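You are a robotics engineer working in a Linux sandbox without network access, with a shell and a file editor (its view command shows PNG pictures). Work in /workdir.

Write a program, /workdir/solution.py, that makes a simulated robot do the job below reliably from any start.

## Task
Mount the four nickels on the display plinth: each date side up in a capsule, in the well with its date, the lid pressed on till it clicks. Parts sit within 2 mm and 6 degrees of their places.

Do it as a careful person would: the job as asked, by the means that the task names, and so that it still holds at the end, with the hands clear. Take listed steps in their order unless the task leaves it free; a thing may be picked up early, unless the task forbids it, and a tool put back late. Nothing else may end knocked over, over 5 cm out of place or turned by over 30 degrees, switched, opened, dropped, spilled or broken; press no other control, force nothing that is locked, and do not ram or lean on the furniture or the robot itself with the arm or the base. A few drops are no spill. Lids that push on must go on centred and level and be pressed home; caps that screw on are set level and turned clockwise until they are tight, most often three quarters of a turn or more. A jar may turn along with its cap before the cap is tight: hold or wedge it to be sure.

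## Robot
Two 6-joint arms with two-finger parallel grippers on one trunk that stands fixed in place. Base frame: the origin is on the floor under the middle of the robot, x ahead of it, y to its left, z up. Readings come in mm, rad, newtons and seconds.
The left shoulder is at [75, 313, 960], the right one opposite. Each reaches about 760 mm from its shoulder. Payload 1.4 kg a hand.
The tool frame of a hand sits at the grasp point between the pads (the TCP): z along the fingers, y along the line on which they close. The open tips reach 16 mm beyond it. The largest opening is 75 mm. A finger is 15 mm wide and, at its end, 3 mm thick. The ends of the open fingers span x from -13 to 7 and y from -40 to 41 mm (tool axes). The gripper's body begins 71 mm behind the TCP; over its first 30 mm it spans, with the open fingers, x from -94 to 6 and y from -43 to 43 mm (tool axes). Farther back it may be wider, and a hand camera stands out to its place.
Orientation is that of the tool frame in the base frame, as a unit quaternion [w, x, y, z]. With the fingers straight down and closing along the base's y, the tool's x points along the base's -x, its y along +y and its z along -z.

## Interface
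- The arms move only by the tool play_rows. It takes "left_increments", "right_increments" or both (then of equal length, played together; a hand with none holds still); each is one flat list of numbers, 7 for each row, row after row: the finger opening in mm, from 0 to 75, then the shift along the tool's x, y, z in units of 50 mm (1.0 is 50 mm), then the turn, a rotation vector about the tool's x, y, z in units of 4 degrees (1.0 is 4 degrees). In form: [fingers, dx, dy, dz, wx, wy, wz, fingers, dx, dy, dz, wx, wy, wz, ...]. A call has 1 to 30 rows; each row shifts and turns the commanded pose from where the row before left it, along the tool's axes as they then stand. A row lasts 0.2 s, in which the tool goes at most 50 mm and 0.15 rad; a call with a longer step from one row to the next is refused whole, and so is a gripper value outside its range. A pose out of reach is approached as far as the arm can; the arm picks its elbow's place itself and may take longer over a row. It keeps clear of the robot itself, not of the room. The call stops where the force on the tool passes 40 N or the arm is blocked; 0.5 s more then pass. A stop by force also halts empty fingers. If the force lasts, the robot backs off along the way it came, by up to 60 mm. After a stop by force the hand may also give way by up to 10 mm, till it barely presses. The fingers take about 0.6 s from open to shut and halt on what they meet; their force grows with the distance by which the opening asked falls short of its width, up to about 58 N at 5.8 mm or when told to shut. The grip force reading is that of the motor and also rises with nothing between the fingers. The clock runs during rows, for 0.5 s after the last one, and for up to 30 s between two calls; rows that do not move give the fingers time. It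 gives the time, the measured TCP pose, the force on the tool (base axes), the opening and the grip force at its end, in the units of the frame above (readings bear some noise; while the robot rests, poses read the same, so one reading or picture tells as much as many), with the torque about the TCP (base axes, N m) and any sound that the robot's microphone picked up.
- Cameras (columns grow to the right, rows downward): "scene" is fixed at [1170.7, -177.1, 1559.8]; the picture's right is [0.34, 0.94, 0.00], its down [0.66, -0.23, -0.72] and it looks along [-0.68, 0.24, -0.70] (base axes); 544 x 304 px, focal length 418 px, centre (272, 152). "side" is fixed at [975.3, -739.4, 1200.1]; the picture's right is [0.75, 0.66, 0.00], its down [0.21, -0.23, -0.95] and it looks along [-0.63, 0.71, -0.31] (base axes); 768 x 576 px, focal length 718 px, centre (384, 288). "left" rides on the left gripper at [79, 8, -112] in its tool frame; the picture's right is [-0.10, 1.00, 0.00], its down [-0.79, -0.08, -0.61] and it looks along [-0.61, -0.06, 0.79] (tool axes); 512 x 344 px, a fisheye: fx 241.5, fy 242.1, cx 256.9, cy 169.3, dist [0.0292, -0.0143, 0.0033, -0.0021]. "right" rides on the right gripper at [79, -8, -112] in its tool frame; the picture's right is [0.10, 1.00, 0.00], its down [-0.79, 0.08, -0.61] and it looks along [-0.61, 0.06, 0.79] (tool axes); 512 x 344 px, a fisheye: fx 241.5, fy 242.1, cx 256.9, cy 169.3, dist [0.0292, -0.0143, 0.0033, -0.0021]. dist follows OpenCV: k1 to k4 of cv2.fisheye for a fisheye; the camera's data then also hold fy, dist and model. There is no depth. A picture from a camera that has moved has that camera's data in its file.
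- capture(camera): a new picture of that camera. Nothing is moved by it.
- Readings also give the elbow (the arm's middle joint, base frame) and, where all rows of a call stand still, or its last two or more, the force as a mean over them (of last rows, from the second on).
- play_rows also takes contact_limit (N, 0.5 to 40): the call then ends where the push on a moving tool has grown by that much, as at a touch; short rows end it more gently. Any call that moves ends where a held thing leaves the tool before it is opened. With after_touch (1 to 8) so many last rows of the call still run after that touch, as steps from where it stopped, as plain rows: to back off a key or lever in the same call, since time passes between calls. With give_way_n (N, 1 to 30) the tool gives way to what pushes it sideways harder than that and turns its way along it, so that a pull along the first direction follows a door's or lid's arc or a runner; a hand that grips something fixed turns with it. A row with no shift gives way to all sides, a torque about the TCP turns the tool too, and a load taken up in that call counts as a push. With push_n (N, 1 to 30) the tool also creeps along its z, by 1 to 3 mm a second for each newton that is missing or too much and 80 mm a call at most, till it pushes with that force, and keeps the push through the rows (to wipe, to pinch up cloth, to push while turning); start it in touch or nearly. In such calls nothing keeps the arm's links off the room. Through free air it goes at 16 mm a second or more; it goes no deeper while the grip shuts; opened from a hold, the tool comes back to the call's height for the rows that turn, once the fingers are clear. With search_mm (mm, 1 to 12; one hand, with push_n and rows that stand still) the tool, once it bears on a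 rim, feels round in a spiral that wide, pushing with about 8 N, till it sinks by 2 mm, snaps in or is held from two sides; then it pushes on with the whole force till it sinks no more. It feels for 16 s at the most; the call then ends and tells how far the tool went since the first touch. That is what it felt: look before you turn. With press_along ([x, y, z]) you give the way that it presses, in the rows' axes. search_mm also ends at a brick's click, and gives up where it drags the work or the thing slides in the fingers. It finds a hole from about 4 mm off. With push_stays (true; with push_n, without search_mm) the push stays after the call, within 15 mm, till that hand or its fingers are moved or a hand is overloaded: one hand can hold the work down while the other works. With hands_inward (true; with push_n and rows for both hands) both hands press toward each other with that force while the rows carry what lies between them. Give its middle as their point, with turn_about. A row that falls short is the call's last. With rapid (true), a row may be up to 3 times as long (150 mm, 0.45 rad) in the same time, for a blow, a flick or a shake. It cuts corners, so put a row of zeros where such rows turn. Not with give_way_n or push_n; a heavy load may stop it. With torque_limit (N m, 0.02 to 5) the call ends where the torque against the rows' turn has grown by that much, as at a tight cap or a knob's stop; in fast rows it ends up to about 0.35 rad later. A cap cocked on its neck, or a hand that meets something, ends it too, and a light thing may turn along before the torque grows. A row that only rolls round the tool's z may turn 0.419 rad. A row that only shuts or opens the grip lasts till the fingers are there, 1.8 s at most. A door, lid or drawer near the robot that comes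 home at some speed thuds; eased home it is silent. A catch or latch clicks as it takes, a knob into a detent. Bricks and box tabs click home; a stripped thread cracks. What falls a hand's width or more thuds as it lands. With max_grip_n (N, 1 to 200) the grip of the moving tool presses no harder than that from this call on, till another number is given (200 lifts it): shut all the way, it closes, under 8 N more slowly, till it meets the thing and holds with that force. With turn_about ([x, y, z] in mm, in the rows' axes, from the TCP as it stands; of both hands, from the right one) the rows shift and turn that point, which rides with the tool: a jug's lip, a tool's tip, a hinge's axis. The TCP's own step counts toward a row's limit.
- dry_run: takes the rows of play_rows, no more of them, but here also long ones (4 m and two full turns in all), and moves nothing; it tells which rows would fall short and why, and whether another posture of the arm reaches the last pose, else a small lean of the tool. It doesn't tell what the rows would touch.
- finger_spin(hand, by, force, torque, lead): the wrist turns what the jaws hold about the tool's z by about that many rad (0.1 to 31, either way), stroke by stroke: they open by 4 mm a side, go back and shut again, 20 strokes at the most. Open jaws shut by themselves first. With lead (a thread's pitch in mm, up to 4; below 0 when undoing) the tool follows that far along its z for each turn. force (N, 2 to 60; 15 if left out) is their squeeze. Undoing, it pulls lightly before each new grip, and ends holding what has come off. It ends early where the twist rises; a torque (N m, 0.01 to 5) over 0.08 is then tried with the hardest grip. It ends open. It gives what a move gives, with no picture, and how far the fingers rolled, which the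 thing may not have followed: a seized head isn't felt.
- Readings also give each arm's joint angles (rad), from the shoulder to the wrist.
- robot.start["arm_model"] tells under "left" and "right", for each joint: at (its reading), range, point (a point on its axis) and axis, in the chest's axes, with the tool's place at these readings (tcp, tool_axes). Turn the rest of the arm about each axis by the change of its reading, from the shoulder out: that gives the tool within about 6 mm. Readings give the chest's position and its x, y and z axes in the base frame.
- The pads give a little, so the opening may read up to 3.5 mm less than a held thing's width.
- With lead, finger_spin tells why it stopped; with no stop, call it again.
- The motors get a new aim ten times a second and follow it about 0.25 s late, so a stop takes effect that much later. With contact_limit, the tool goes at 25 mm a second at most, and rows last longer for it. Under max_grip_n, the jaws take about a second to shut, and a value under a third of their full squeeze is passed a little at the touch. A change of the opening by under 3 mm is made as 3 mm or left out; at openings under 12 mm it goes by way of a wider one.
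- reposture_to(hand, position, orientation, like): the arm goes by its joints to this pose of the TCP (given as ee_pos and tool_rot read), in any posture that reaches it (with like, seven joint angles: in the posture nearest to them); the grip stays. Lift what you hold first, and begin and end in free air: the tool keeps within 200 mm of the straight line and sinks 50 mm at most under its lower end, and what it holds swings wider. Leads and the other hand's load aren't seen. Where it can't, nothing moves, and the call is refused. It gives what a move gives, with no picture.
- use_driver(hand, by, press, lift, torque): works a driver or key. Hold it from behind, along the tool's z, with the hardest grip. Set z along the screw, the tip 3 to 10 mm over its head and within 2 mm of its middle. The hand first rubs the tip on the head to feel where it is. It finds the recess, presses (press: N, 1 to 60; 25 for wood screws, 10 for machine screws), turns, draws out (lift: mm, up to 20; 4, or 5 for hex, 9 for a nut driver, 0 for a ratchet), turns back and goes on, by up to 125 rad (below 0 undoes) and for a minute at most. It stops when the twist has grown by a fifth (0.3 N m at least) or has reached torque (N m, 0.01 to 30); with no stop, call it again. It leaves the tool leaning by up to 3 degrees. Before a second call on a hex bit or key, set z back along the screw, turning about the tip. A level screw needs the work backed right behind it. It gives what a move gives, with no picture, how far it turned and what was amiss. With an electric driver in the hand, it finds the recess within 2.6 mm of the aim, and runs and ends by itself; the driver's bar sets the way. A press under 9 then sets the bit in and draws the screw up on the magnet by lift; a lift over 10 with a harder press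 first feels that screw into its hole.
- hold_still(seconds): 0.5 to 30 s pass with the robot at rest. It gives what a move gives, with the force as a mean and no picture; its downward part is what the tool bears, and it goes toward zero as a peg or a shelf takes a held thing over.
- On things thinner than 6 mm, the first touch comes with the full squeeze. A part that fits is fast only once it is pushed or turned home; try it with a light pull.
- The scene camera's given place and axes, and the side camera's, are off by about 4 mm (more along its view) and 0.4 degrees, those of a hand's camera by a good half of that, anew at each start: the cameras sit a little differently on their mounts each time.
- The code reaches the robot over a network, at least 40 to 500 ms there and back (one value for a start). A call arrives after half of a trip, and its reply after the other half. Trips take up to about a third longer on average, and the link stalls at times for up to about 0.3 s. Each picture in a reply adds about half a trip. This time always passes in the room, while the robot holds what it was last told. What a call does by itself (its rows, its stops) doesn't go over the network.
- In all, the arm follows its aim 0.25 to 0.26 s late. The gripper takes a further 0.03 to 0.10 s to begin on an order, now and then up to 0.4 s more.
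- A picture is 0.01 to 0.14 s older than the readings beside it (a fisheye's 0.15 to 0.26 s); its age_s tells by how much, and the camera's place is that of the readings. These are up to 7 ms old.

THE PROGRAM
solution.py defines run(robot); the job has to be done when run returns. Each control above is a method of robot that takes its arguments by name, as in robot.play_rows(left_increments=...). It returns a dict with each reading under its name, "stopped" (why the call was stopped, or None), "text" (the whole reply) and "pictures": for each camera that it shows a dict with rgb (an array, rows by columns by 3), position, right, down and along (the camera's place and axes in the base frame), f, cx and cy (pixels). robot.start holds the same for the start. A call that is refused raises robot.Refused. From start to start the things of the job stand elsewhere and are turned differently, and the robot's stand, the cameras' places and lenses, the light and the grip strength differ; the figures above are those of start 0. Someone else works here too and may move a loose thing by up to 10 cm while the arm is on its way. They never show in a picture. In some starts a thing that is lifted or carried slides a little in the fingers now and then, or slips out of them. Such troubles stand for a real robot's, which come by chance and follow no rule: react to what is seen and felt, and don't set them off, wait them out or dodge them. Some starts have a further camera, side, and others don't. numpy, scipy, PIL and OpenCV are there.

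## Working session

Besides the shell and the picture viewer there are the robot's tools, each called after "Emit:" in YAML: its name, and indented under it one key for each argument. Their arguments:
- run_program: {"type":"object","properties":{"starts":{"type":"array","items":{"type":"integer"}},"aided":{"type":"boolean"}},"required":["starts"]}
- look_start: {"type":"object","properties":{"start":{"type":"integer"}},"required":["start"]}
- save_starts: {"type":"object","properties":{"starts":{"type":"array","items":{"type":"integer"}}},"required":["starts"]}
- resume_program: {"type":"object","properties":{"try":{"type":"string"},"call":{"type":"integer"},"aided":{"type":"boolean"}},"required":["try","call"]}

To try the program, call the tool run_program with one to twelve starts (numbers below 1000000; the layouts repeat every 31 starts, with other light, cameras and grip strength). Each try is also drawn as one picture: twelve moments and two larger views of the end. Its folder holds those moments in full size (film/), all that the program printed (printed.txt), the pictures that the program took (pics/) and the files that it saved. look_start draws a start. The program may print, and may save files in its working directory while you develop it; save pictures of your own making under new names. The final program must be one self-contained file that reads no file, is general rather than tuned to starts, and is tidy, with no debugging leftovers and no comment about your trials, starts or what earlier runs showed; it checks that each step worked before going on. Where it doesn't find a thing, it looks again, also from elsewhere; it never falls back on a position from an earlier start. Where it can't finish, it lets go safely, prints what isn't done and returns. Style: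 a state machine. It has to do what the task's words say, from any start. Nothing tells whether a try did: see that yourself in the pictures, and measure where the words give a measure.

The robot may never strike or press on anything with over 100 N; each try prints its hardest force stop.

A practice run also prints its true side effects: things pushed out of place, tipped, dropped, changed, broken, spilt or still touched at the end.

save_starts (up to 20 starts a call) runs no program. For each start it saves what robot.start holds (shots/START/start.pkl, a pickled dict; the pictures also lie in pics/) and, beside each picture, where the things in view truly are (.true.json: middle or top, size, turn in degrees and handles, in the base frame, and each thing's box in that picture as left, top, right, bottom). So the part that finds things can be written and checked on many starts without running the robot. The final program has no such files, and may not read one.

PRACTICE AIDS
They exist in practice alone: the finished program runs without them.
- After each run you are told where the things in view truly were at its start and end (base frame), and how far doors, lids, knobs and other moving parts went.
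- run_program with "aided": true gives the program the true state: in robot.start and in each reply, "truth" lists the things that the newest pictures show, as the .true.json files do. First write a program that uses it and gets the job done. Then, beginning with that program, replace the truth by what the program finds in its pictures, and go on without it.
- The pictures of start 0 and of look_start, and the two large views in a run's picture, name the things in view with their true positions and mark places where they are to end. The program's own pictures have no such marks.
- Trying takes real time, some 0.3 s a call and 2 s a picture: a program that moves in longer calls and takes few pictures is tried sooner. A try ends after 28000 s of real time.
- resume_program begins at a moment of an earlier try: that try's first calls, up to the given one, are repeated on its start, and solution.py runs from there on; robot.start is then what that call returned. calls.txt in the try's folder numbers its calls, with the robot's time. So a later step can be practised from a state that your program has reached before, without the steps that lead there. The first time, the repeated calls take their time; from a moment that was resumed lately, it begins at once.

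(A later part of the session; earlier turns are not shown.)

View /workdir/w/m.png

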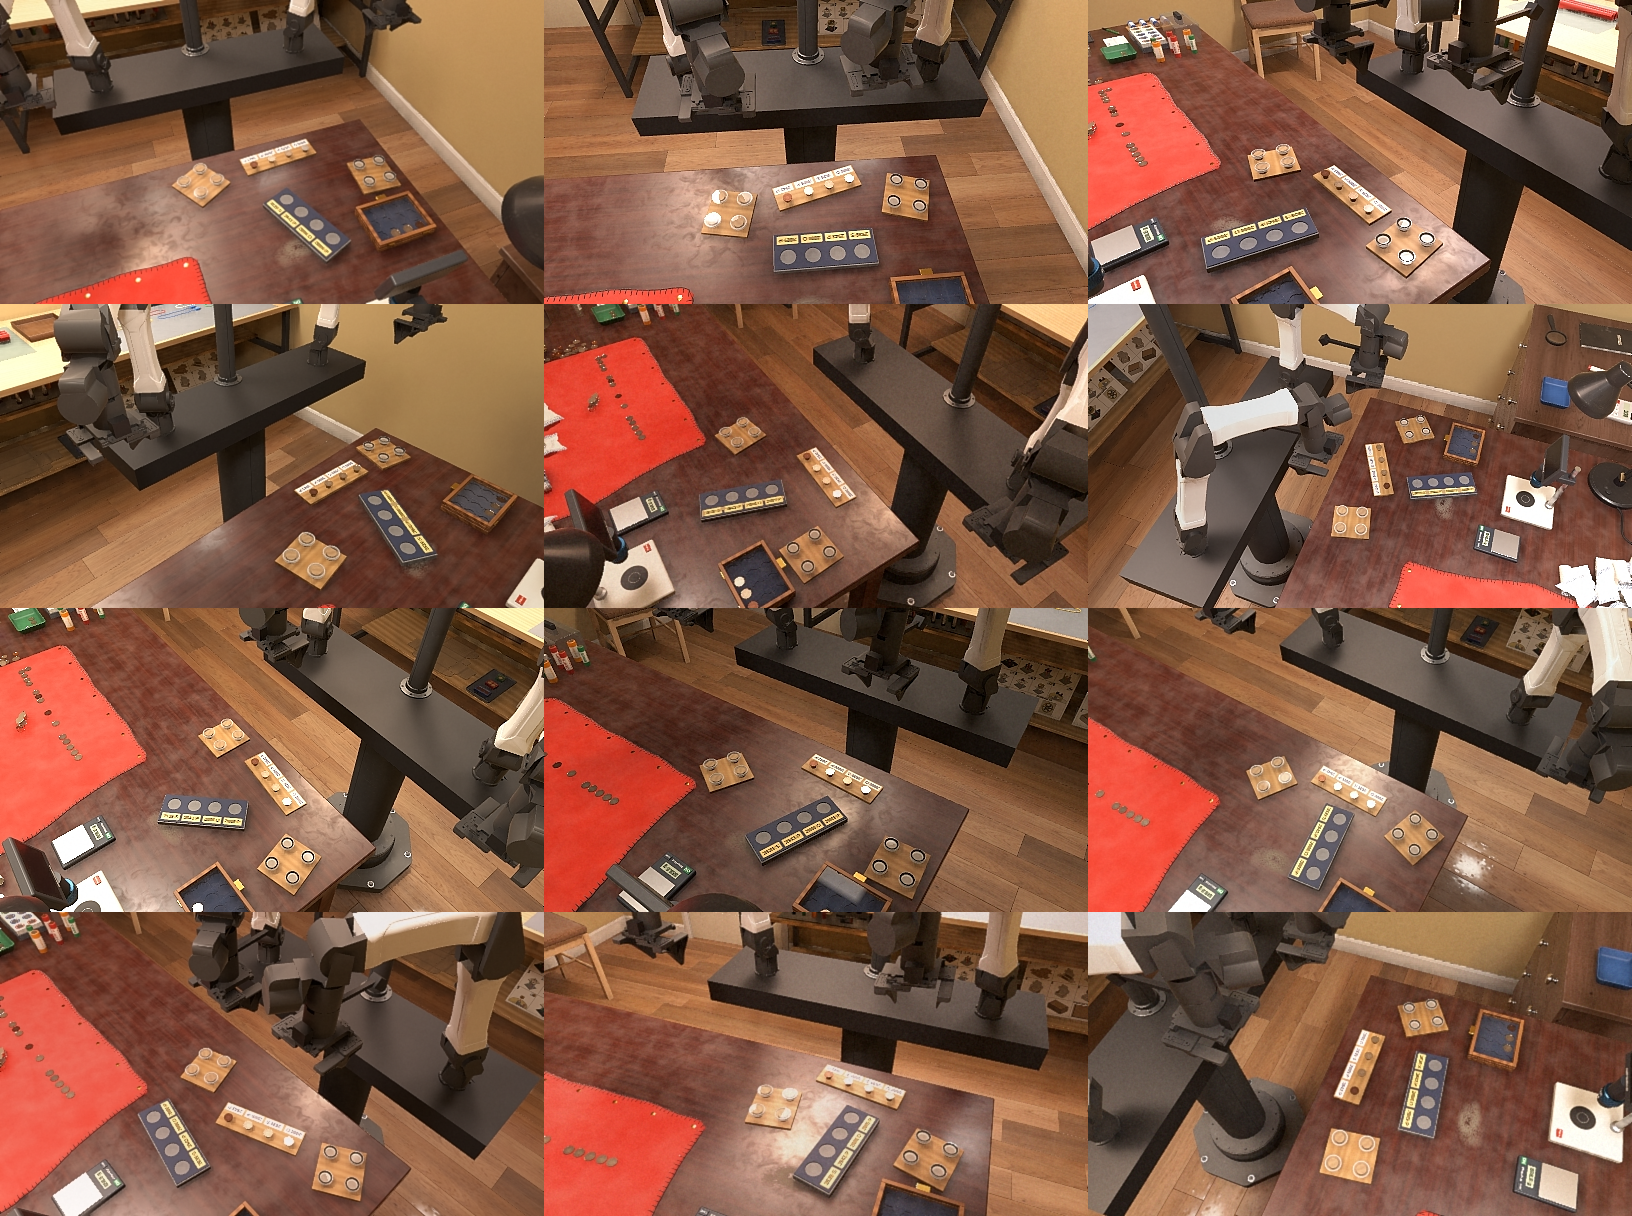

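View /workdir/w/a.png

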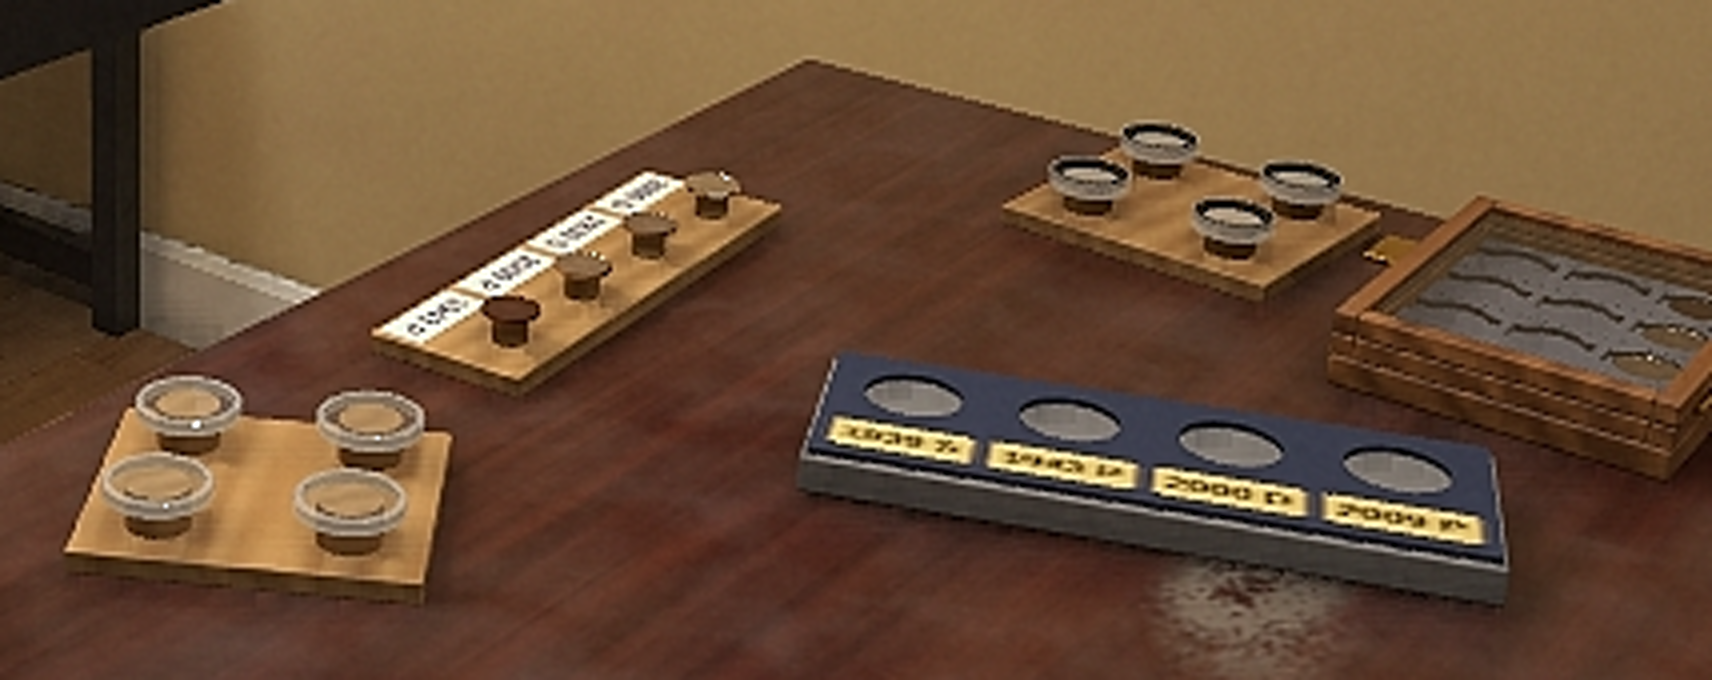

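```bash
cd /workdir && python3 -c "
import json,glob,pickle
for s in range(16,40):
    T={}
    for f in glob.glob(f'shots/{s}/pics/*.true.json'):
        for t in json.load(open(f))['things']:
            if 'size' not in t: print('   ??',t); continue
            T[(t['name'],tuple(t['centre']))]=t
    d=pickle.load(open(f'shots/{s}/start.pkl','rb'))
    print(s, len(d['pictures']), d['left_ee_pos'], d['right_ee_pos'], d['pictures']['scene']['position'], end=' ')
    for k,t in sorted(T.items()):
        if t['name'] in('coin capsule','capsule lid','modern nickel','old nickel'): continue
        print('|',t['name'][:7],[int(x) for x in t['centre'][:2]],int(t['yaw']),end=' ')
    print()
"
```

```text
   ?? {'name': 'coin case lid', 'centre': [619.0, 285.0, 785.0], 'handles': [[555.0, 285.0, 786.0]], 'moves': 'turns', 'axis': [0.0, 1.0, 0.0], 'pivot': [677.0, 285.0, 780.0], 'now': -0.0, 'shut_open': [0.0, 105.0], 'box': [703, 411, 768, 489]}
   ?? {'name': 'coin case lid', 'centre': [619.0, 285.0, 785.0], 'handles': [[555.0, 285.0, 786.0]], 'moves': 'turns', 'axis': [0.0, 1.0, 0.0], 'pivot': [677.0, 285.0, 780.0], 'now': -0.0, 'shut_open': [0.0, 105.0]}
   ?? {'name': 'coin case lid', 'centre': [619.0, 285.0, 785.0], 'handles': [[555.0, 285.0, 786.0]], 'moves': 'turns', 'axis': [0.0, 1.0, 0.0], 'pivot': [677.0, 285.0, 780.0], 'now': -0.0, 'shut_open': [0.0, 105.0], 'box': [439, 214, 486, 246]}
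   ?? {'name': 'coin case lid', 'centre': [619.0, 285.0, 785.0], 'handles': [[555.0, 285.0, 786.0]], 'moves': 'turns', 'axis': [0.0, 1.0, 0.0], 'pivot': [677.0, 285.0, 780.0], 'now': -0.0, 'shut_open': [0.0, 105.0], 'box': [273, 189, 330, 238]}
16 4 [339.7, 203.6, 979.8] [285.7, -429.0, 976.6] [ 819.   457.7 1458.6] | capsule [356, 314] -91 | dark wa [327, 30] -94 | display [473, 94] -100 | find bo [313, 105] -89 | shiny n [324, 180] -69 
17 4 [236.2, 491.5, 1019.3] [285.3, -429.5, 977.5] [1225.8  194.5 1396.4] | capsule [506, 304] -99 | dark wa [443, 41] -97 | display [559, 115] -97 | lid boa [504, -116] -55 | shiny n [448, 190] -72 
18 4 [274.3, 452.8, 1008.1] [333.4, -210.0, 984.8] [1017.5  468.  1489.8] | dark wa [475, -74] -80 | display [678, -19] 101 | find bo [444, -4] -75 | lid boa [526, -205] -102 | shiny n [437, 71] -55 
19 4 [289.4, 418.5, 980.8] [289.5, -166.4, 984.9] [1116.1 -109.9 1345.5] | capsule [488, 124] -89 | dark wa [389, -105] -93 | display [550, -99] -18 | find bo [374, -31] -88 | lid boa [402, -248] -92 | shiny n [384, 45] -68 
20 4 [271.0, 457.5, 982.2] [338.2, -202.5, 984.9] [ 807.   753.1 1353.2] | capsule [467, 218] -79 | dark wa [409, -65] -100 | display [597, 9] -167 | find bo [404, 11] -95 | lid boa [507, -201] -83 | shiny n [423, 84] -75 
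21 4 [274.6, 189.1, 1030.6] [277.8, -442.8, 1026.5] [1092.4  -88.  1492. ] | capsule [516, 228] -64 | dark wa [364, 3] -102 | display [616, 78] -166 | find bo [362, 79] -97 | shiny n [383, 152] -77 
22 4 [309.4, 121.1, 980.1] [309.5, -125.7, 979.9] [ 497.3  648.5 1396.1] | capsule [417, 204] -77 | dark wa [317, -52] -100 | display [464, 5] -101 | find bo [311, 24] -95 | lid boa [458, -206] -88 | shiny n [329, 98] -75 
23 4 [238.6, 489.2, 982.9] [281.4, -431.1, 982.7] [ 811.1 -720.  1411.2] | capsule [496, 316] -103 | dark wa [445, 42] -85 | display [622, 87] -149 | shiny n [421, 190] -60 
24 4 [338.4, 204.0, 979.5] [266.9, -67.3, 981.9] [ 747.9 -393.9 1352.5] | capsule [414, 310] -114 | dark wa [407, 39] -94 | display [535, 114] -85 | find bo [393, 114] -89 | lid boa [413, -74] -102 | shiny n [404, 189] -69 
25 4 [324.8, 222.7, 984.2] [267.5, -50.5, 985.4] [ 921.   -36.  1434.6] | capsule [402, 311] -105 | dark wa [358, 42] -100 | display [481, 89] 71 | find bo [352, 117] -95 | lid boa [353, -96] -95 | shiny n [370, 191] -75 
26 4 [254.1, 103.6, 1021.5] [302.1, -139.4, 985.1] [ 974.3  262.4 1327.7] | capsule [408, 199] -83 | dark wa [372, -54] -76 | display [521, -12] -178 | find bo [337, 14] -71 | lid boa [441, -196] -76 | shiny n [325, 89] -51 
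27 4 [239.1, 486.0, 1032.9] [280.1, -434.1, 977.6] [1133.  -334.5 1443.5] | capsule [537, 299] -111 | dark wa [461, 36] -101 | display [561, 99] -87 | lid boa [531, -131] -112 | shiny n [476, 185] -76 
28 4 [257.5, 467.5, 982.9] [314.7, -107.3, 985.1] [1141.4  150.  1451.4] | capsule [527, 274] -80 | dark wa [519, -1] -79 | display [668, -15] -96 | find bo [487, 68] -74 | lid boa [443, -134] -70 | shiny n [477, 143] -54 
29 4 [269.2, 453.2, 1019.5] [257.1, -472.0, 979.9] [1044.8  313.2 1507.2] | capsule [447, 224] -93 | dark wa [417, -66] -94 | display [526, 9] -109 | lid boa [499, -210] -82 | shiny n [413, 84] -69 
30 4 [286.6, 425.9, 983.4] [232.5, -494.3, 983.2] [ 774.5 -672.1 1660.4] | capsule [516, 157] -64 | dark wa [495, -114] -98 | display [687, -99] -166 | shiny n [502, 36] -73 
31 4 [239.3, 489.1, 983.5] [310.9, -118.1, 985.3] [1031.4  -99.2 1569.2] | capsule [570, 318] -94 | dark wa [440, 37] -91 | display [652, 91] 21 | find bo [423, 111] -86 | lid boa [448, -107] -58 | shiny n [430, 186] -66 
32 4 [317.3, 102.7, 980.7] [338.2, -201.6, 980.2] [ 651.4  282.4 1572.7] | capsule [371, 194] -107 | dark wa [362, -76] -79 | display [489, -5] -90 | find bo [330, -7] -74 | lid boa [383, -204] -101 | shiny n [321, 68] -54 
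33 4 [281.3, 430.7, 981.4] [238.8, -489.9, 1014.7] [ 603.8 -670.7 1675.9] | capsule [460, 130] -81 | dark wa [472, -128] -92 | display [673, -46] -13 | shiny n [464, 22] -67 
34 4 [286.5, 429.0, 982.1] [235.6, -492.4, 983.1] [1016.3  361.6 1607.2] | capsule [445, 148] -103 | dark wa [433, -123] -100 | display [622, -63] 152 | lid boa [559, -269] -81 | shiny n [447, 26] -75 
35 4 [290.1, 422.9, 983.1] [230.7, -495.9, 983.7] [  19.1 -438.1 1693.3] | capsule [534, 142] -86 | dark wa [390, -107] -97 | display [600, -74] 160 | lid boa [503, -288] -80 | shiny n [395, 43] -72 
36 4 [218.1, 506.4, 983.9] [268.3, -56.4, 1016.4] [ 890.  -140.4 1630. ] | capsule [495, 349] -56 | dark wa [473, 91] -68 | display [634, 153] 24 | find bo [428, 153] -63 | lid boa [409, -57] -75 | shiny n [405, 225] -43 
37 4 [287.1, 429.3, 981.9] [313.6, -238.0, 984.8] [ 595.4  701.  1500.4] | capsule [536, 156] -75 | dark wa [430, -118] -100 | display [618, -74] 137 | find bo [425, -42] -95 | lid boa [442, -250] -90 | shiny n [443, 32] -75 
38 4 [240.0, 493.5, 984.7] [283.8, -433.9, 1021.7] [1023.4 -457.7 1487.1] | capsule [532, 330] -86 | dark wa [396, 32] -97 | display [572, 112] 157 | shiny n [401, 182] -72 
39 4 [303.4, 140.8, 1017.0] [260.1, -465.9, 983.6] [1143.6 -306.  1427.8] | capsule [479, 208] -107 | dark wa [462, -75] -95 | display [614, 29] 9 | find bo [450, 0] -90 | lid boa [524, -198] -122 | shiny n [462, 75] -70 
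```

Emit:
look_start:
  start: 1

```text
time_s: 0.0
left_ee_pos: [255.7, 93.8, 1021.6]
left_tool_rot: [-0.001, 0.002, 1.0, -0.006]
left_contact_force: [0.1, 0.3, 0.4]
left_wrist_torque: [0.01, -0.01, -0.02]
left_opening: 75.0
left_finger_force: 0.1
left_joint angles: [0.705, 0.175, 0.0, 1.471, 1.489, 1.56, 0.702]
left_elbow: [109.8, 257.1, 1220.1]
right_ee_pos: [283.7, -175.4, 1000.2]
right_tool_rot: [0.002, -0.001, 1.0, 0.005]
right_contact_force: [0.0, 0.6, 0.6]
right_wrist_torque: [-0.05, 0.01, 0.03]
right_opening: 75.0
right_finger_force: 0.1
right_joint angles: [0.431, 0.084, 0.0, 1.66, 1.391, 1.562, 0.429]
right_elbow: [98.1, -282.0, 1223.1]
chest position: [0.1, -0.1, 960.1]
chest axes: [[1.0, -0.0002, 0.0], [0.0002, 1.0, 0.0], [0.0, 0.0, 1.0]]
pictures: runs/003_start1/pics/000_scene.png, runs/003_start1/pics/000_right.png, runs/003_start1/pics/000_left.png, runs/003_start1/pics/000_side.png
```

View /workdir/runs/003_start1/pics/000_side.png

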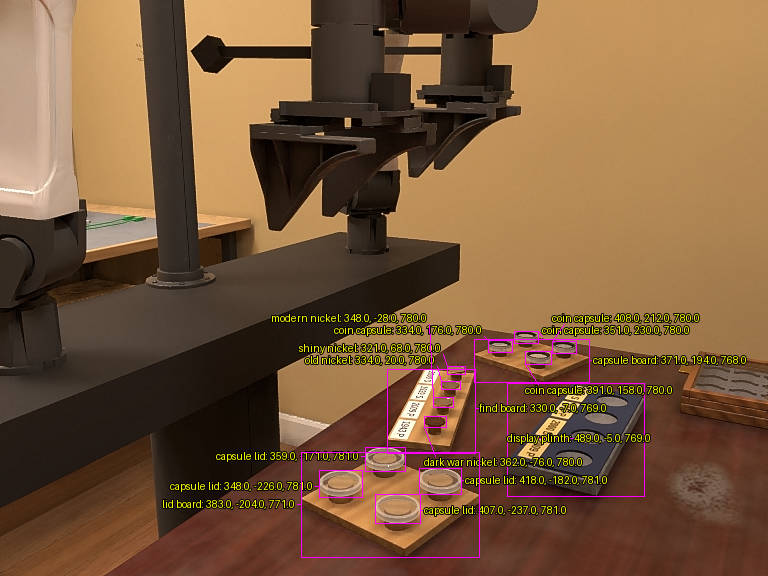

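View /workdir/runs/003_start1/pics/000_scene.png

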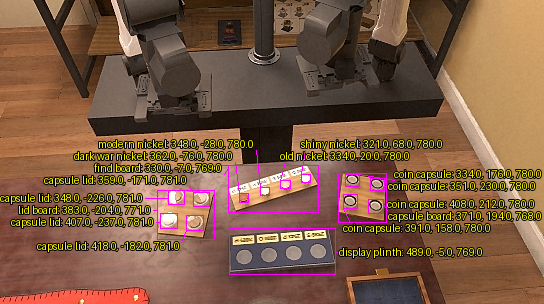

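```bash
cd /workdir && python3 -c "
import cv2,numpy as np
ims=[cv2.imread(f'shots/{s}/pics/000_{c}.png') for s in (1,22,25) for c in ('left','right')]
m=np.vstack([np.hstack(ims[i*2:i*2+2]) for i in range(3)])
cv2.imwrite('w/m.png',cv2.resize(m,None,fx=1.5,fy=1.5,interpolation=cv2.INTER_CUBIC))
"; ls runs runs/*; cat shots/1/pics/000_left.true.json
```

```text
runs:
003_start1

runs/003_start1:
pics
{"time_s": 0.0, "things": [{"name": "display plinth", "centre": [489.0, -5.0, 769.0], "size": [210.0, 80.0, 18.0], "yaw": -90.0, "tilt": 0, "foot_top_z": [760.0, 778.0], "box": [145, 167, 253, 205]}, {"name": "coin capsule", "centre": [351.0, 230.0, 780.0], "size": [31.0, 31.0, 6.0], "yaw": -107.0, "tilt": 0, "foot_top_z": [777.0, 783.0], "box": [320, 111, 339, 130]}, {"name": "old nickel", "centre": [334.0, 20.0, 780.0], "size": [21.0, 21.0, 2.0], "yaw": -104.0, "tilt": 0, "foot_top_z": [779.0, 781.0], "box": [191, 108, 206, 122]}, {"name": "coin capsule", "centre": [334.0, 176.0, 780.0], "size": [31.0, 31.0, 6.0], "yaw": -107.0, "tilt": 0, "foot_top_z": [777.0, 783.0], "box": [288, 101, 308, 120]}, {"name": "dark war nickel", "centre": [362.0, -76.0, 780.0], "size": [21.0, 21.0, 2.0], "yaw": -79.0, "tilt": 0, "foot_top_z": [779.0, 781.0], "box": [141, 129, 153, 141]}, {"name": "coin capsule", "centre": [408.0, 212.0, 780.0], "size": [31.0, 31.0, 6.0], "yaw": -107.0, "tilt": 0, "foot_top_z": [777.0, 783.0], "box": [306, 142, 318, 159]}, {"name": "shiny nickel", "centre": [321.0, 68.0, 780.0], "size": [21.0, 21.0, 2.0], "yaw": -54.0, "tilt": 0, "foot_top_z": [779.0, 781.0], "box": [221, 98, 236, 112]}, {"name": "coin capsule", "centre": [391.0, 158.0, 780.0], "size": [31.0, 31.0, 6.0], "yaw": -107.0, "tilt": 0, "foot_top_z": [777.0, 783.0], "box": [276, 134, 295, 151]}, {"name":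 "modern nickel", "centre": [348.0, -28.0, 780.0], "size": [21.0, 21.0, 2.0], "yaw": -29.0, "tilt": 0, "foot_top_z": [779.0, 781.0], "box": [165, 119, 177, 132]}, {"name": "capsule lid", "centre": [359.0, -171.0, 781.0], "size": [35.0, 35.0, 4.0], "yaw": -101.0, "tilt": 0, "foot_top_z": [779.0, 783.0], "box": [92, 128, 110, 146]}, {"name": "capsule lid", "centre": [348.0, -226.0, 781.0], "size": [35.0, 35.0, 4.0], "yaw": -101.0, "tilt": 0, "foot_top_z": [779.0, 783.0], "box": [69, 126, 86, 145]}, {"name": "capsule lid", "centre": [418.0, -182.0, 781.0], "size": [35.0, 35.0, 4.0], "yaw": -101.0, "tilt": 0, "foot_top_z": [779.0, 783.0], "box": [99, 156, 115, 173]}, {"name": "capsule lid", "centre": [407.0, -237.0, 781.0], "size": [35.0, 35.0, 4.0], "yaw": -101.0, "tilt": 0, "foot_top_z": [779.0, 783.0], "box": [76, 153, 91, 169]}, {"name": "lid board", "centre": [383.0, -204.0, 771.0], "size": [100.0, 110.0, 22.0], "yaw": -101.0, "tilt": 0, "foot_top_z": [760.0, 782.0], "box": [68, 112, 124, 172]}, {"name": "find board", "centre": [330.0, -7.0, 769.0], "size": [200.0, 62.0, 19.0], "yaw": -74.0, "tilt": 0, "foot_top_z": [760.0, 779.0], "box": [126, 72, 248, 145]}, {"name": "capsule board", "centre": [371.0, 194.0, 768.0], "size": [100.0, 110.0, 17.0], "yaw": -107.0, "tilt": 0, "foot_top_z": [760.0, 777.0], "box": [268, 89, 345, 161]}]}
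```

View /workdir/w/m.png

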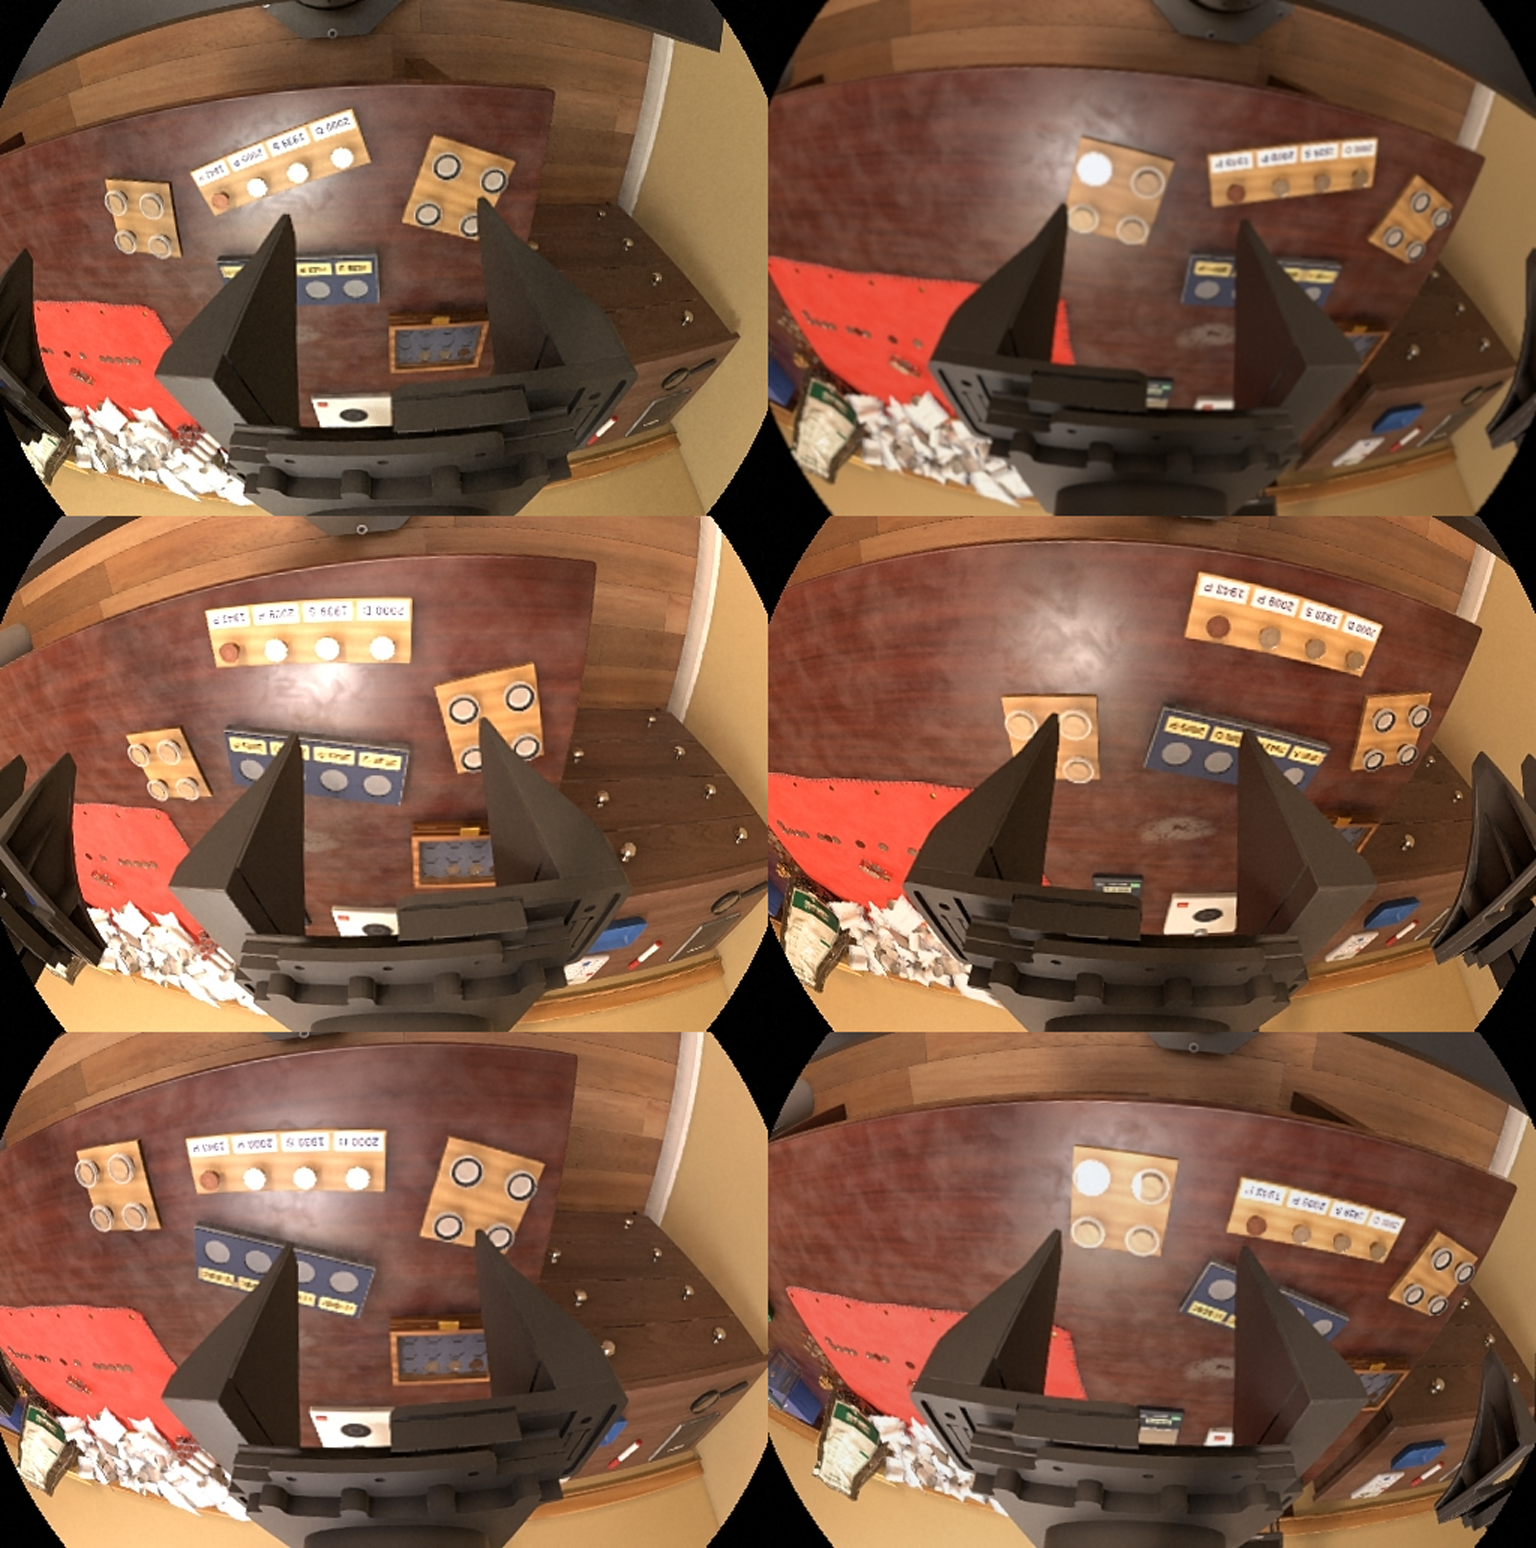

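```bash
cd /workdir && cat > solution.py <<'E'
import numpy as np, time, os, pickle
from scipy.spatial.transform import Rotation as Rot
np.set_printoptions(precision=2,suppress=True,linewidth=200)
def pose(r,h):
    q=r[h+'_tool_rot']; return np.array(r[h+'_ee_pos'],float), Rot.from_quat([q[1],q[2],q[3],q[0]]).as_matrix()
DOWN=np.diag([-1.,1,-1])
def run(robot):
    print(os.getcwd(), os.listdir('.'), [a for a in dir(robot) if not a.startswith('_')])
    r=robot.start
    print(r.keys())
    h='left'
    pc,Rc=pose(r,h)
    log=[]
    def go(p,R=None,op=75,n=None,still=0,**kw):
        nonlocal pc,Rc,r
        p=np.array(p,float); R=Rc if R is None else R
        rv=Rot.from_matrix(Rc.T@R).as_rotvec()
        n=n or int(max(1,np.ceil(np.linalg.norm(p-pc)/30),np.ceil(np.linalg.norm(rv)/0.12)))
        rows=[];d=(p-pc)/n
        for i in range(n):
            rows+= [op,*(Rc.T@d/50),*(rv/n/np.radians(4))]
            Rc=Rc@Rot.from_rotvec(rv/n).as_matrix()
        rows+=[op,0,0,0,0,0,0]*still
        pc=p
        t=time.time()
        r=robot.play_rows(**{h+'_increments':[float(x) for x in rows]},**kw)
        m,Rm=pose(r,h)
        print('t',r['time_s'],'cmd',pc,'meas',m,'err',m-pc,'rot',np.degrees(Rot.from_matrix(Rm@Rc.T).as_rotvec()),'F',r[h+'_contact_force'],r['stopped'],list(r['pictures']),round(time.time()-t,2))
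        log.append(r)
    go([371,194,900],DOWN)
    print(r['text']); print(r.keys())
    go(pc)
    go(pc)
    go([371,194,840])
    c=robot.capture(camera='left'); print(c['text'],c.keys()); log.append(c)
    for ax in range(3):
        for s in (1,1,1,1,1,1,-1,-1,-1,-1,-1,-1):
            go(pc+np.eye(3)[ax]*s)
    go([391,158,815])
    log.append(robot.capture(camera='left'))
    go(pc+[0,0,30]);go([334,20,845]);go([334,20,812],op=35)
    log.append(robot.capture(camera='left'))
    go(pc+[0,0,30]);go([500,20,845]);go([500,20,812],op=45)
    log.append(robot.capture(camera='left'))
    pickle.dump(log,open('log.pkl','wb'))
E
```

```text
(no output)
```

Emit:
run_program:
  starts: [1]
  aided: true

```text
start 1: the program ran to its end; ended at 48 s after 51 calls; force stops 0; side effects: none; picture: runs/004_start1/film.png
truly, at the start (base frame, mm): display plinth middle [489.0, -5.0, 769.0], turned -90.0 degrees; coin capsule middle [351.0, 230.0, 780.0], turned -107.0 degrees; old nickel middle [334.0, 20.0, 780.0], turned -104.0 degrees; coin capsule middle [334.0, 176.0, 780.0], turned -107.0 degrees; dark war nickel middle [362.0, -76.0, 780.0], turned -79.0 degrees; coin capsule middle [408.0, 212.0, 780.0], turned -107.0 degrees; shiny nickel middle [321.0, 68.0, 780.0], turned -54.0 degrees; coin capsule middle [391.0, 158.0, 780.0], turned -107.0 degrees; modern nickel middle [348.0, -28.0, 780.0], turned -29.0 degrees; capsule lid middle [359.0, -171.0, 781.0], turned -101.0 degrees; capsule lid middle [348.0, -226.0, 781.0], turned -101.0 degrees; capsule lid middle [418.0, -182.0, 781.0], turned -101.0 degrees; capsule lid middle [407.0, -237.0, 781.0], turned -101.0 degrees; lid board middle [383.0, -204.0, 771.0], turned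 -101.0 degrees; find board middle [330.0, -7.0, 769.0], turned -74.0 degrees; capsule board middle [371.0, 194.0, 768.0], turned -107.0 degrees
truly, at the end (base frame, mm): display plinth middle [489.0, -5.0, 769.0], turned -90.0 degrees; coin capsule middle [351.0, 230.0, 780.0], turned -107.0 degrees; old nickel middle [334.0, 20.0, 780.0], turned -104.0 degrees; coin capsule middle [334.0, 176.0, 780.0], turned -107.0 degrees; dark war nickel middle [362.0, -76.0, 780.0], turned -79.0 degrees; coin capsule middle [408.0, 212.0, 780.0], turned -107.0 degrees; shiny nickel middle [321.0, 68.0, 780.0], turned -54.0 degrees; coin capsule middle [391.0, 158.0, 780.0], turned -107.0 degrees; modern nickel middle [348.0, -28.0, 780.0], turned -29.0 degrees; capsule lid middle [359.0, -171.0, 781.0], turned -101.0 degrees; capsule lid middle [348.0, -226.0, 781.0], turned -101.0 degrees; capsule lid middle [418.0, -182.0, 781.0], turned -101.0 degrees; capsule lid middle [407.0, -237.0, 781.0], turned -101.0 degrees; find board middle [330.0, -7.0, 769.0], turned -74.0 degrees; capsule board middle [371.0, 194.0, 768.0], turned -107.0 degrees; coin case lid middle [619.0, 185.0, 785.0], turned to -0.0 degrees (shut 0.0, open 105.0)
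truly, parts that move: coin case lid turns from 0 (shut) to 105 (open) degrees: -0 at the start, -0 to -0 on the way, -0 at the end
 None [] 0.59
t 27.8 cmd [371. 194. 841.] meas [369.8 195.1 838.6] err [-1.2  1.1 -2.4] rot [-0.    0.46 -0.23] F [0.7, 0.8, -0.3] None [] 0.99
t 28.7 cmd [371. 194. 842.] meas [369.9 195.1 838.6] err [-1.1  1.1 -3.4] rot [-0.    0.46 -0.23] F [0.5, -0.2, -1.0] None [] 0.58
t 29.6 cmd [371. 194. 843.] meas [369.7 195.1 838.8] err [-1.3  1.1 -4.2] rot [-0.    0.46 -0.23] F [1.4, 0.3, -0.5] None [] 0.57
t 30.5 cmd [371. 194. 844.] meas [369.1 195.2 838.8] err [-1.9  1.2 -5.2] rot [ 0.11  0.69 -0.23] F [0.4, 0.6, -1.9] None [] 0.57
t 31.4 cmd [371. 194. 845.] meas [369.  195.  839.7] err [-2.   1.  -5.3] rot [ 0.11  0.69 -0.11] F [1.6, -0.4, -1.5] None [] 0.52
t 32.3 cmd [371. 194. 846.] meas [368.9 195.  840. ] err [-2.1  1.  -6. ] rot [ 0.11  0.69 -0.23] F [1.2, 0.3, -1.4] None [] 0.63
t 33.2 cmd [371. 194. 845.] meas [368.9 195.  839.9] err [-2.1  1.  -5.1] rot [ 0.11  0.69 -0.23] F [-0.5, 0.5, -1.0] None [] 1.02
t 34.1 cmd [371. 194. 844.] meas [369.1 194.9 839.8] err [-1.9  0.9 -4.2] rot [ 0.11  0.69 -0.23] F [0.7, 0.7, -1.5] None [] 0.56
t 35.0 cmd [371. 194. 843.] meas [369.3 194.8 839.6] err [-1.7  0.8 -3.4] rot [-0.    0.69 -0.23] F [-0.7, 0.4, -0.5] None [] 0.55
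t 35.9 cmd [371. 194. 842.] meas [369.4 194.6 839.6] err [-1.6  0.6 -2.4] rot [-0.    0.57 -0.23] F [-1.6, 1.1, -0.3] None [] 0.62
t 36.8 cmd [371. 194. 841.] meas [370.  194.9 839.7] err [-1.   0.9 -1.3] rot [-0.    0.46 -0.23] F [-0.2, -0.1, -0.6] None [] 0.59
t 37.7 cmd [371. 194. 840.] meas [370.4 194.8 839.6] err [-0.6  0.8 -0.4] rot [-0.    0.34 -0.23] F [1.3, 0.0, 0.5] None [] 0.55
t 38.8 cmd [391. 158. 815.] meas [389.7 160.9 816.6] err [-1.3  2.9  1.6] rot [-0.11  0.23 -0.11] F [-3.9, 1.5, 1.0] None [] 1.19
t 40.0 cmd [391. 158. 845.] meas [386.9 161.5 836.2] err [-4.1  3.5 -8.8] rot [ 0.23  1.15 -0.11] F [1.9, -0.9, -2.5] None [] 0.6
t 41.7 cmd [334.  20. 845.] meas [331.6  20.3 846.5] err [-2.4  0.3  1.5] rot [-0.46  0.11 -0.23] F [-3.7, 4.0, -0.5] None [] 1.0
t 42.8 cmd [334.  20. 812.] meas [334.4  17.1 818. ] err [ 0.4 -2.9  6. ] rot [-0.92 -0.34 -0.23] F [0.1, -0.7, 1.0] None [] 0.68
t 44.5 cmd [334.  20. 842.] meas [329.7  22.3 831.7] err [ -4.3   2.3 -10.3] rot [ 0.69  1.38 -0.11] F [-0.1, -0.1, -2.6] None [] 0.83
t 46.2 cmd [500.  20. 845.] meas [477.6   2.5 850.2] err [-22.4 -17.5   5.2] rot [-4.13 -6.08  0.11] F [-1.4, 0.3, -0.2] None [] 1.14
t 47.3 cmd [500.  20. 812.] meas [451.1  20.6 802.4] err [-48.9   0.6  -9.6] rot [0.46 1.49 0.23] F [6.6, -5.2, -0.6] None [] 0.75
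```

```bash
cd /workdir; ls -R runs/004_start1 | head -60; cat runs/004_start1/printed.txt | cut -c1-400; head -20 runs/004_start1/calls.txt
```

```text
runs/004_start1:
calls.txt
film
film.png
log.pkl
pics
printed.txt
solution.py

runs/004_start1/film:
00_0s.png
01_5s.png
02_11s.png
03_11s.png
04_16s.png
05_21s.png
06_27s.png
07_32s.png
08_38s.png
09_38s.png
10_43s.png
11_48s.png

runs/004_start1/pics:
000_left.json
000_left.png
000_right.json
000_right.png
000_scene.json
000_scene.png
000_side.json
000_side.png
005_left.json
005_left.png
050_left.json
050_left.png
055_left.json
055_left.png
059_left.json
059_left.png
/workdir/runs/004_start1 ['.link', 'solution.py', 'printed.txt', 'pics'] ['Refused', 'start']
dict_keys(['stopped', 'text', 'time_s', 'left_ee_pos', 'left_tool_rot', 'left_contact_force', 'left_wrist_torque', 'left_opening', 'left_finger_force', 'left_joint angles', 'left_elbow', 'right_ee_pos', 'right_tool_rot', 'right_contact_force', 'right_wrist_torque', 'right_opening', 'right_finger_force', 'right_joint angles', 'right_elbow', 'chest position', 'chest axes', 'truth', 'pictures', 'arm_
t 2.0 cmd [371. 194. 900.] meas [366.9 192.6 901.6] err [-4.1 -1.4  1.6] rot [-0.23  0.23 -0.11] F [-3.9, 0.4, -0.9] None [] 1.52
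time_s: 2.0
left_ee_pos: [366.9, 192.6, 901.6]
left_tool_rot: [-0.002, 0.001, 1.0, -0.002]
left_contact_force: [-3.9, 0.4, -0.9]
left_wrist_torque: [-0.02, 0.03, 0.04]
left_opening: 75.0
left_finger_force: 0.0
left_joint angles: [0.295, 0.4, 0.0, 1.656, 1.087, 1.567, 0.293]
left_elbow: [177.9, 264.0, 1202.9]
right_ee_pos: [283.8, -175.4, 1000.2]
right_tool_rot: [0.002, -0.001, 1.0, 0.006]
right_contact_force: [-0.4, 0.2, 0.1]
right_wrist_torque: [0.01, -0.01, 0.03]
right_opening: 75.0
right_finger_force: 0.1
right_joint angles: [0.431, 0.084, 0.0, 1.66, 1.391, 1.562, 0.429]
right_elbow: [98.1, -282.0, 1223.1]
left joints allow a turn about the tool's z of: [2.443, -1.745]
chest position: [0.1, -0.1, 960.1]
chest axes: [[1.0, 0.0, 0.0], [0.0, 1.0, 0.0], [0.0, 0.0, 1.0]]
dict_keys(['stopped', 'text', 'time_s', 'left_ee_pos', 'left_tool_rot', 'left_contact_force', 'left_wrist_torque', 'left_opening', 'left_finger_force', 'left_joint angles', 'left_elbow', 'right_ee_pos', 'right_tool_rot', 'right_contact_force', 'right_wrist_torque', 'right_opening', 'right_finger_force', 'right_joint angles', 'right_elbow', "left joints allow a turn about the tool's z of", 'chest p
t 2.9 cmd [371. 194. 900.] meas [366.9 192.8 901.6] err [-4.1 -1.2  1.6] rot [-0.11  0.23 -0.11] F [-3.3, -0.7, -0.4] None [] 0.69
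t 3.8 cmd [371. 194. 900.] meas [367.  192.8 901.7] err [-4.  -1.2  1.7] rot [-0.11  0.23 -0.11] F [-2.8, 0.8, -1.6] None [] 0.62
t 4.9 cmd [371. 194. 840.] meas [374.2 190.8 846.3] err [ 3.2 -3.2  6.3] rot [-0.34 -0.8   0.  ] F [-0.1, -0.5, 0.6] None [] 0.71
taken dict_keys(['stopped', 'text', 'taken', 'truth', 'pictures'])
t 6.1 cmd [372. 194. 840.] meas [374.  190.8 845.1] err [ 2.  -3.2  5.1] rot [-0.46 -0.57  0.  ] F [-1.5, -0.1, 0.9] None [] 0.84
t 7.0 cmd [373. 194. 840.] meas [373.8 191.3 844. ] err [ 0.8 -2.7  4. ] rot [-0.34 -0.46  0.  ] F [-2.4, 0.4, 0.8] None [] 0.72
t 7.9 cmd [374. 194. 840.] meas [373.7 191.7 843.6] err [-0.3 -2.3  3.6] rot [-0.34 -0.34  0.  ] F [-1.0, -0.7, 0.1] None [] 0.74
t 8.8 cmd [375. 194. 840.] meas [373.2 191.9 842.4] err [-1.8 -2.1  2.4] rot [-0.23 -0.11  0.  ] F [-2.2, 0.8, 0.5] None [] 0.72
t 9.7 cmd [376. 194. 840.] meas [373.  192.4 841.4] err [-3.  -1.6  1.4] rot [-0.11  0.11  0.  ] F [-4.8, 0.8, 0.3] None [] 0.59
t 10.6 cmd [377. 194. 840.] meas [373.1 192.3 841.3] err [-3.9 -1.7  1.3] rot [-0.11  0.11  0.  ] F [-2.8, 0.0, -1.1] None [] 0.59
t 11.5 cmd [376. 194. 840.] meas [373.2 192.4 841.3] err [-2.8 -1.6  1.3] rot [-0.11  0.11  0.  ] F [-2.4, 0.2, 0.3] None [] 1.03
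t 12.4 cmd [375. 194. 840.] meas [373.2 192.1 841.4] err [-1.8 -1.9  1.4] rot [-0.11  0.11  0.  ] F [-1.9, 0.6, -0.4] None [] 0.63
t 13.3 cmd [374. 194. 840.] meas [373.4 192.2 841.5] err [-0.6 -1.8  1.5] rot [-0.23 -0.    0.  ] F [-0.2, 0.0, -0.1] None [] 0.64
t 14.2 cmd [373. 194. 840.] meas [373.4 192.2 841.5] err [ 0.4 -1.8  1.5] rot [-0.23 -0.    0.11] F [1.2, -0.2, 0.3] None [] 0.64
t 15.2 cmd [372. 194. 840.] meas [373.5 191.9 841. ] err [ 1.5 -2.1  1. ] rot [-0.23 -0.11  0.  ] F [1.9, -0.4, 0.0] None [] 0.63
t 16.1 cmd [371. 194. 840.] meas [371.9 192.1 839.9] err [ 0.9 -1.9 -0.1] rot [-0.11  0.23  0.  ] F [2.9, -0.3, -0.5] None [] 0.63
t 16.9 cmd [371. 195. 840.] meas [370.9 192.8 839.3] err [-0.1 -2.2 -0.7] rot [-0.11  0.23  0.  ] F [1.7, -1.0, 1.0] None [] 1.12
t 17.9 cmd [371. 196. 840.] meas [371.1 193.2 839.1] err [ 0.1 -2.8 -0.9] rot [-0.11  0.23  0.  ] F [1.5, -1.3, -0.5] None [] 0.6
t 18.8 cmd [371. 197. 840.] meas [371.  193.7 839.1] err [ 0.  -3.3 -0.9] rot [-0.11  0.23  0.11] F [2.5, -0.2, -0.1] None [] 0.64
t 19.7 cmd [371. 198. 840.] meas [371.2 195.  838.9] err [ 0.2 -3.  -1.1] rot [-0.11  0.23  0.11] F [2.4, -1.1, -0.1] None [] 0.59
t 20.6 cmd [371. 199. 840.] meas [370.8 195.9 838.8] err [-0.2 -3.1 -1.2] rot [-0.    0.46  0.11] F [1.0, -0.6, -0.4] None [] 0.68
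t 21.5 cmd [371. 200. 840.] meas [370.5 197.1 838.5] err [-0.5 -2.9 -1.5] rot [-0.    0.46  0.11] F [-0.6, 0.3, 0.3] None [] 0.63
t 22.4 cmd [371. 199. 840.] meas [370.5 196.7 838.5] err [-0.5 -2.3 -1.5] rot [-0.    0.46  0.11] F [2.6, -1.1, -0.2] None [] 0.98
t 23.3 cmd [371. 198. 840.] meas [370.3 196.4 838.4] err [-0.7 -1.6 -1.6] rot [-0.    0.46  0.  ] F [1.3, -0.1, -1.3] None [] 0.86
t 24.2 cmd [371. 197. 840.] meas [370.5 196.  838.2] err [-0.5 -1.  -1.8] rot [-0.    0.34 -0.11] F [1.1, -0.9, -0.1] None [] 0.65
t 25.1 cmd [371. 196. 840.] meas [370.3 195.9 838.4] err [-0.7 -0.1 -1.6] rot [-0.    0.46 -0.11] F [2.1, 0.2, 0.2] None [] 0.72
t 26.0 cmd [371. 195. 840.] meas [370.  195.3 838.5] err [-1.   0.3 -1.5] rot [-0.    0.46 -0.23] F [0.9, -0.2, 0.0] None [] 0.51
t 26.9 cmd [371. 194. 840.] meas [370.  195.  838.5] err [-1.   1.  -1.5] rot [-0.    0.46 -0.23] F [0.5, 0.1, 0.8] None [] 0.59
t 27.8 cmd [371. 194. 841.] meas [369.8 195.1 838.6] err [-1.2  1.1 -2.4] rot [-0.    0.46 -0.23] F [0.7, 0.8, -0.3] None [] 0.99
t 28.7 cmd [371. 194. 842.] meas [369.9 195.1 838.6] err [-1.1  1.1 -3.4] rot [-0.    0.46 -0.23] F [0.5, -0.2, -1.0] None [] 0.58
t 29.6 cmd [371. 194. 843.] meas [369.7 195.1 838.8] err [-1.3  1.1 -4.2] rot [-0.    0.46 -0.23] F [1.4, 0.3, -0.5] None [] 0.57
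t 30.5 cmd [371. 194. 844.] meas [369.1 195.2 838.8] err [-1.9  1.2 -5.2] rot [ 0.11  0.69 -0.23] F [0.4, 0.6, -1.9] None [] 0.57
t 31.4 cmd [371. 194. 845.] meas [369.  195.  839.7] err [-2.   1.  -5.3] rot [ 0.11  0.69 -0.11] F [1.6, -0.4, -1.5] None [] 0.52
t 32.3 cmd [371. 194. 846.] meas [368.9 195.  840. ] err [-2.1  1.  -6. ] rot [ 0.11  0.69 -0.23] F [1.2, 0.3, -1.4] None [] 0.63
t 33.2 cmd [371. 194. 845.] meas [368.9 195.  839.9] err [-2.1  1.  -5.1] rot [ 0.11  0.69 -0.23] F [-0.5, 0.5, -1.0] None [] 1.02
t 34.1 cmd [371. 194. 844.] meas [369.1 194.9 839.8] err [-1.9  0.9 -4.2] rot [ 0.11  0.69 -0.23] F [0.7, 0.7, -1.5] None [] 0.56
t 35.0 cmd [371. 194. 843.] meas [369.3 194.8 839.6] err [-1.7  0.8 -3.4] rot [-0.    0.69 -0.23] F [-0.7, 0.4, -0.5] None [] 0.55
t 35.9 cmd [371. 194. 842.] meas [369.4 194.6 839.6] err [-1.6  0.6 -2.4] rot [-0.    0.57 -0.23] F [-1.6, 1.1, -0.3] None [] 0.62
t 36.8 cmd [371. 194. 841.] meas [370.  194.9 839.7] err [-1.   0.9 -1.3] rot [-0.    0.46 -0.23] F [-0.2, -0.1, -0.6] None [] 0.59
t 37.7 cmd [371. 194. 840.] meas [370.4 194.8 839.6] err [-0.6  0.8 -0.4] rot [-0.    0.34 -0.23] F [1.3, 0.0, 0.5] None [] 0.55
t 38.8 cmd [391. 158. 815.] meas [389.7 160.9 816.6] err [-1.3  2.9  1.6] rot [-0.11  0.23 -0.11] F [-3.9, 1.5, 1.0] None [] 1.19
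t 40.0 cmd [391. 158. 845.] meas [386.9 161.5 836.2] err [-4.1  3.5 -8.8] rot [ 0.23  1.15 -0.11] F [1.9, -0.9, -2.5] None [] 0.6
t 41.7 cmd [334.  20. 845.] meas [331.6  20.3 846.5] err [-2.4  0.3  1.5] rot [-0.46  0.11 -0.23] F [-3.7, 4.0, -0.5] None [] 1.0
t 42.8 cmd [334.  20. 812.] meas [334.4  17.1 818. ] err [ 0.4 -2.9  6. ] rot [-0.92 -0.34 -0.23] F [0.1, -0.7, 1.0] None [] 0.68
t 44.5 cmd [334.  20. 842.] meas [329.7  22.3 831.7] err [ -4.3   2.3 -10.3] rot [ 0.69  1.38 -0.11] F [-0.1, -0.1, -2.6] None [] 0.83
t 46.2 cmd [500.  20. 845.] meas [477.6   2.5 850.2] err [-22.4 -17.5   5.2] rot [-4.13 -6.08  0.11] F [-1.4, 0.3, -0.2] None [] 1.14
t 47.3 cmd [500.  20. 812.] meas [451.1  20.6 802.4] err [-48.9   0.6  -9.6] rot [0.46 1.49 0.23] F [6.6, -5.2, -0.6] None [] 0.75
1 2.0 s play_rows
2 2.9 s play_rows
3 3.8 s play_rows
4 4.9 s play_rows
5 5.1 s capture
6 6.1 s play_rows
7 7.0 s play_rows
8 7.9 s play_rows
9 8.8 s play_rows
10 9.7 s play_rows
11 10.6 s play_rows
12 11.5 s play_rows
13 12.4 s play_rows
14 13.3 s play_rows
15 14.2 s play_rows
16 15.2 s play_rows
17 16.1 s play_rows
18 16.9 s play_rows
19 17.9 s play_rows
20 18.8 s play_rows
```

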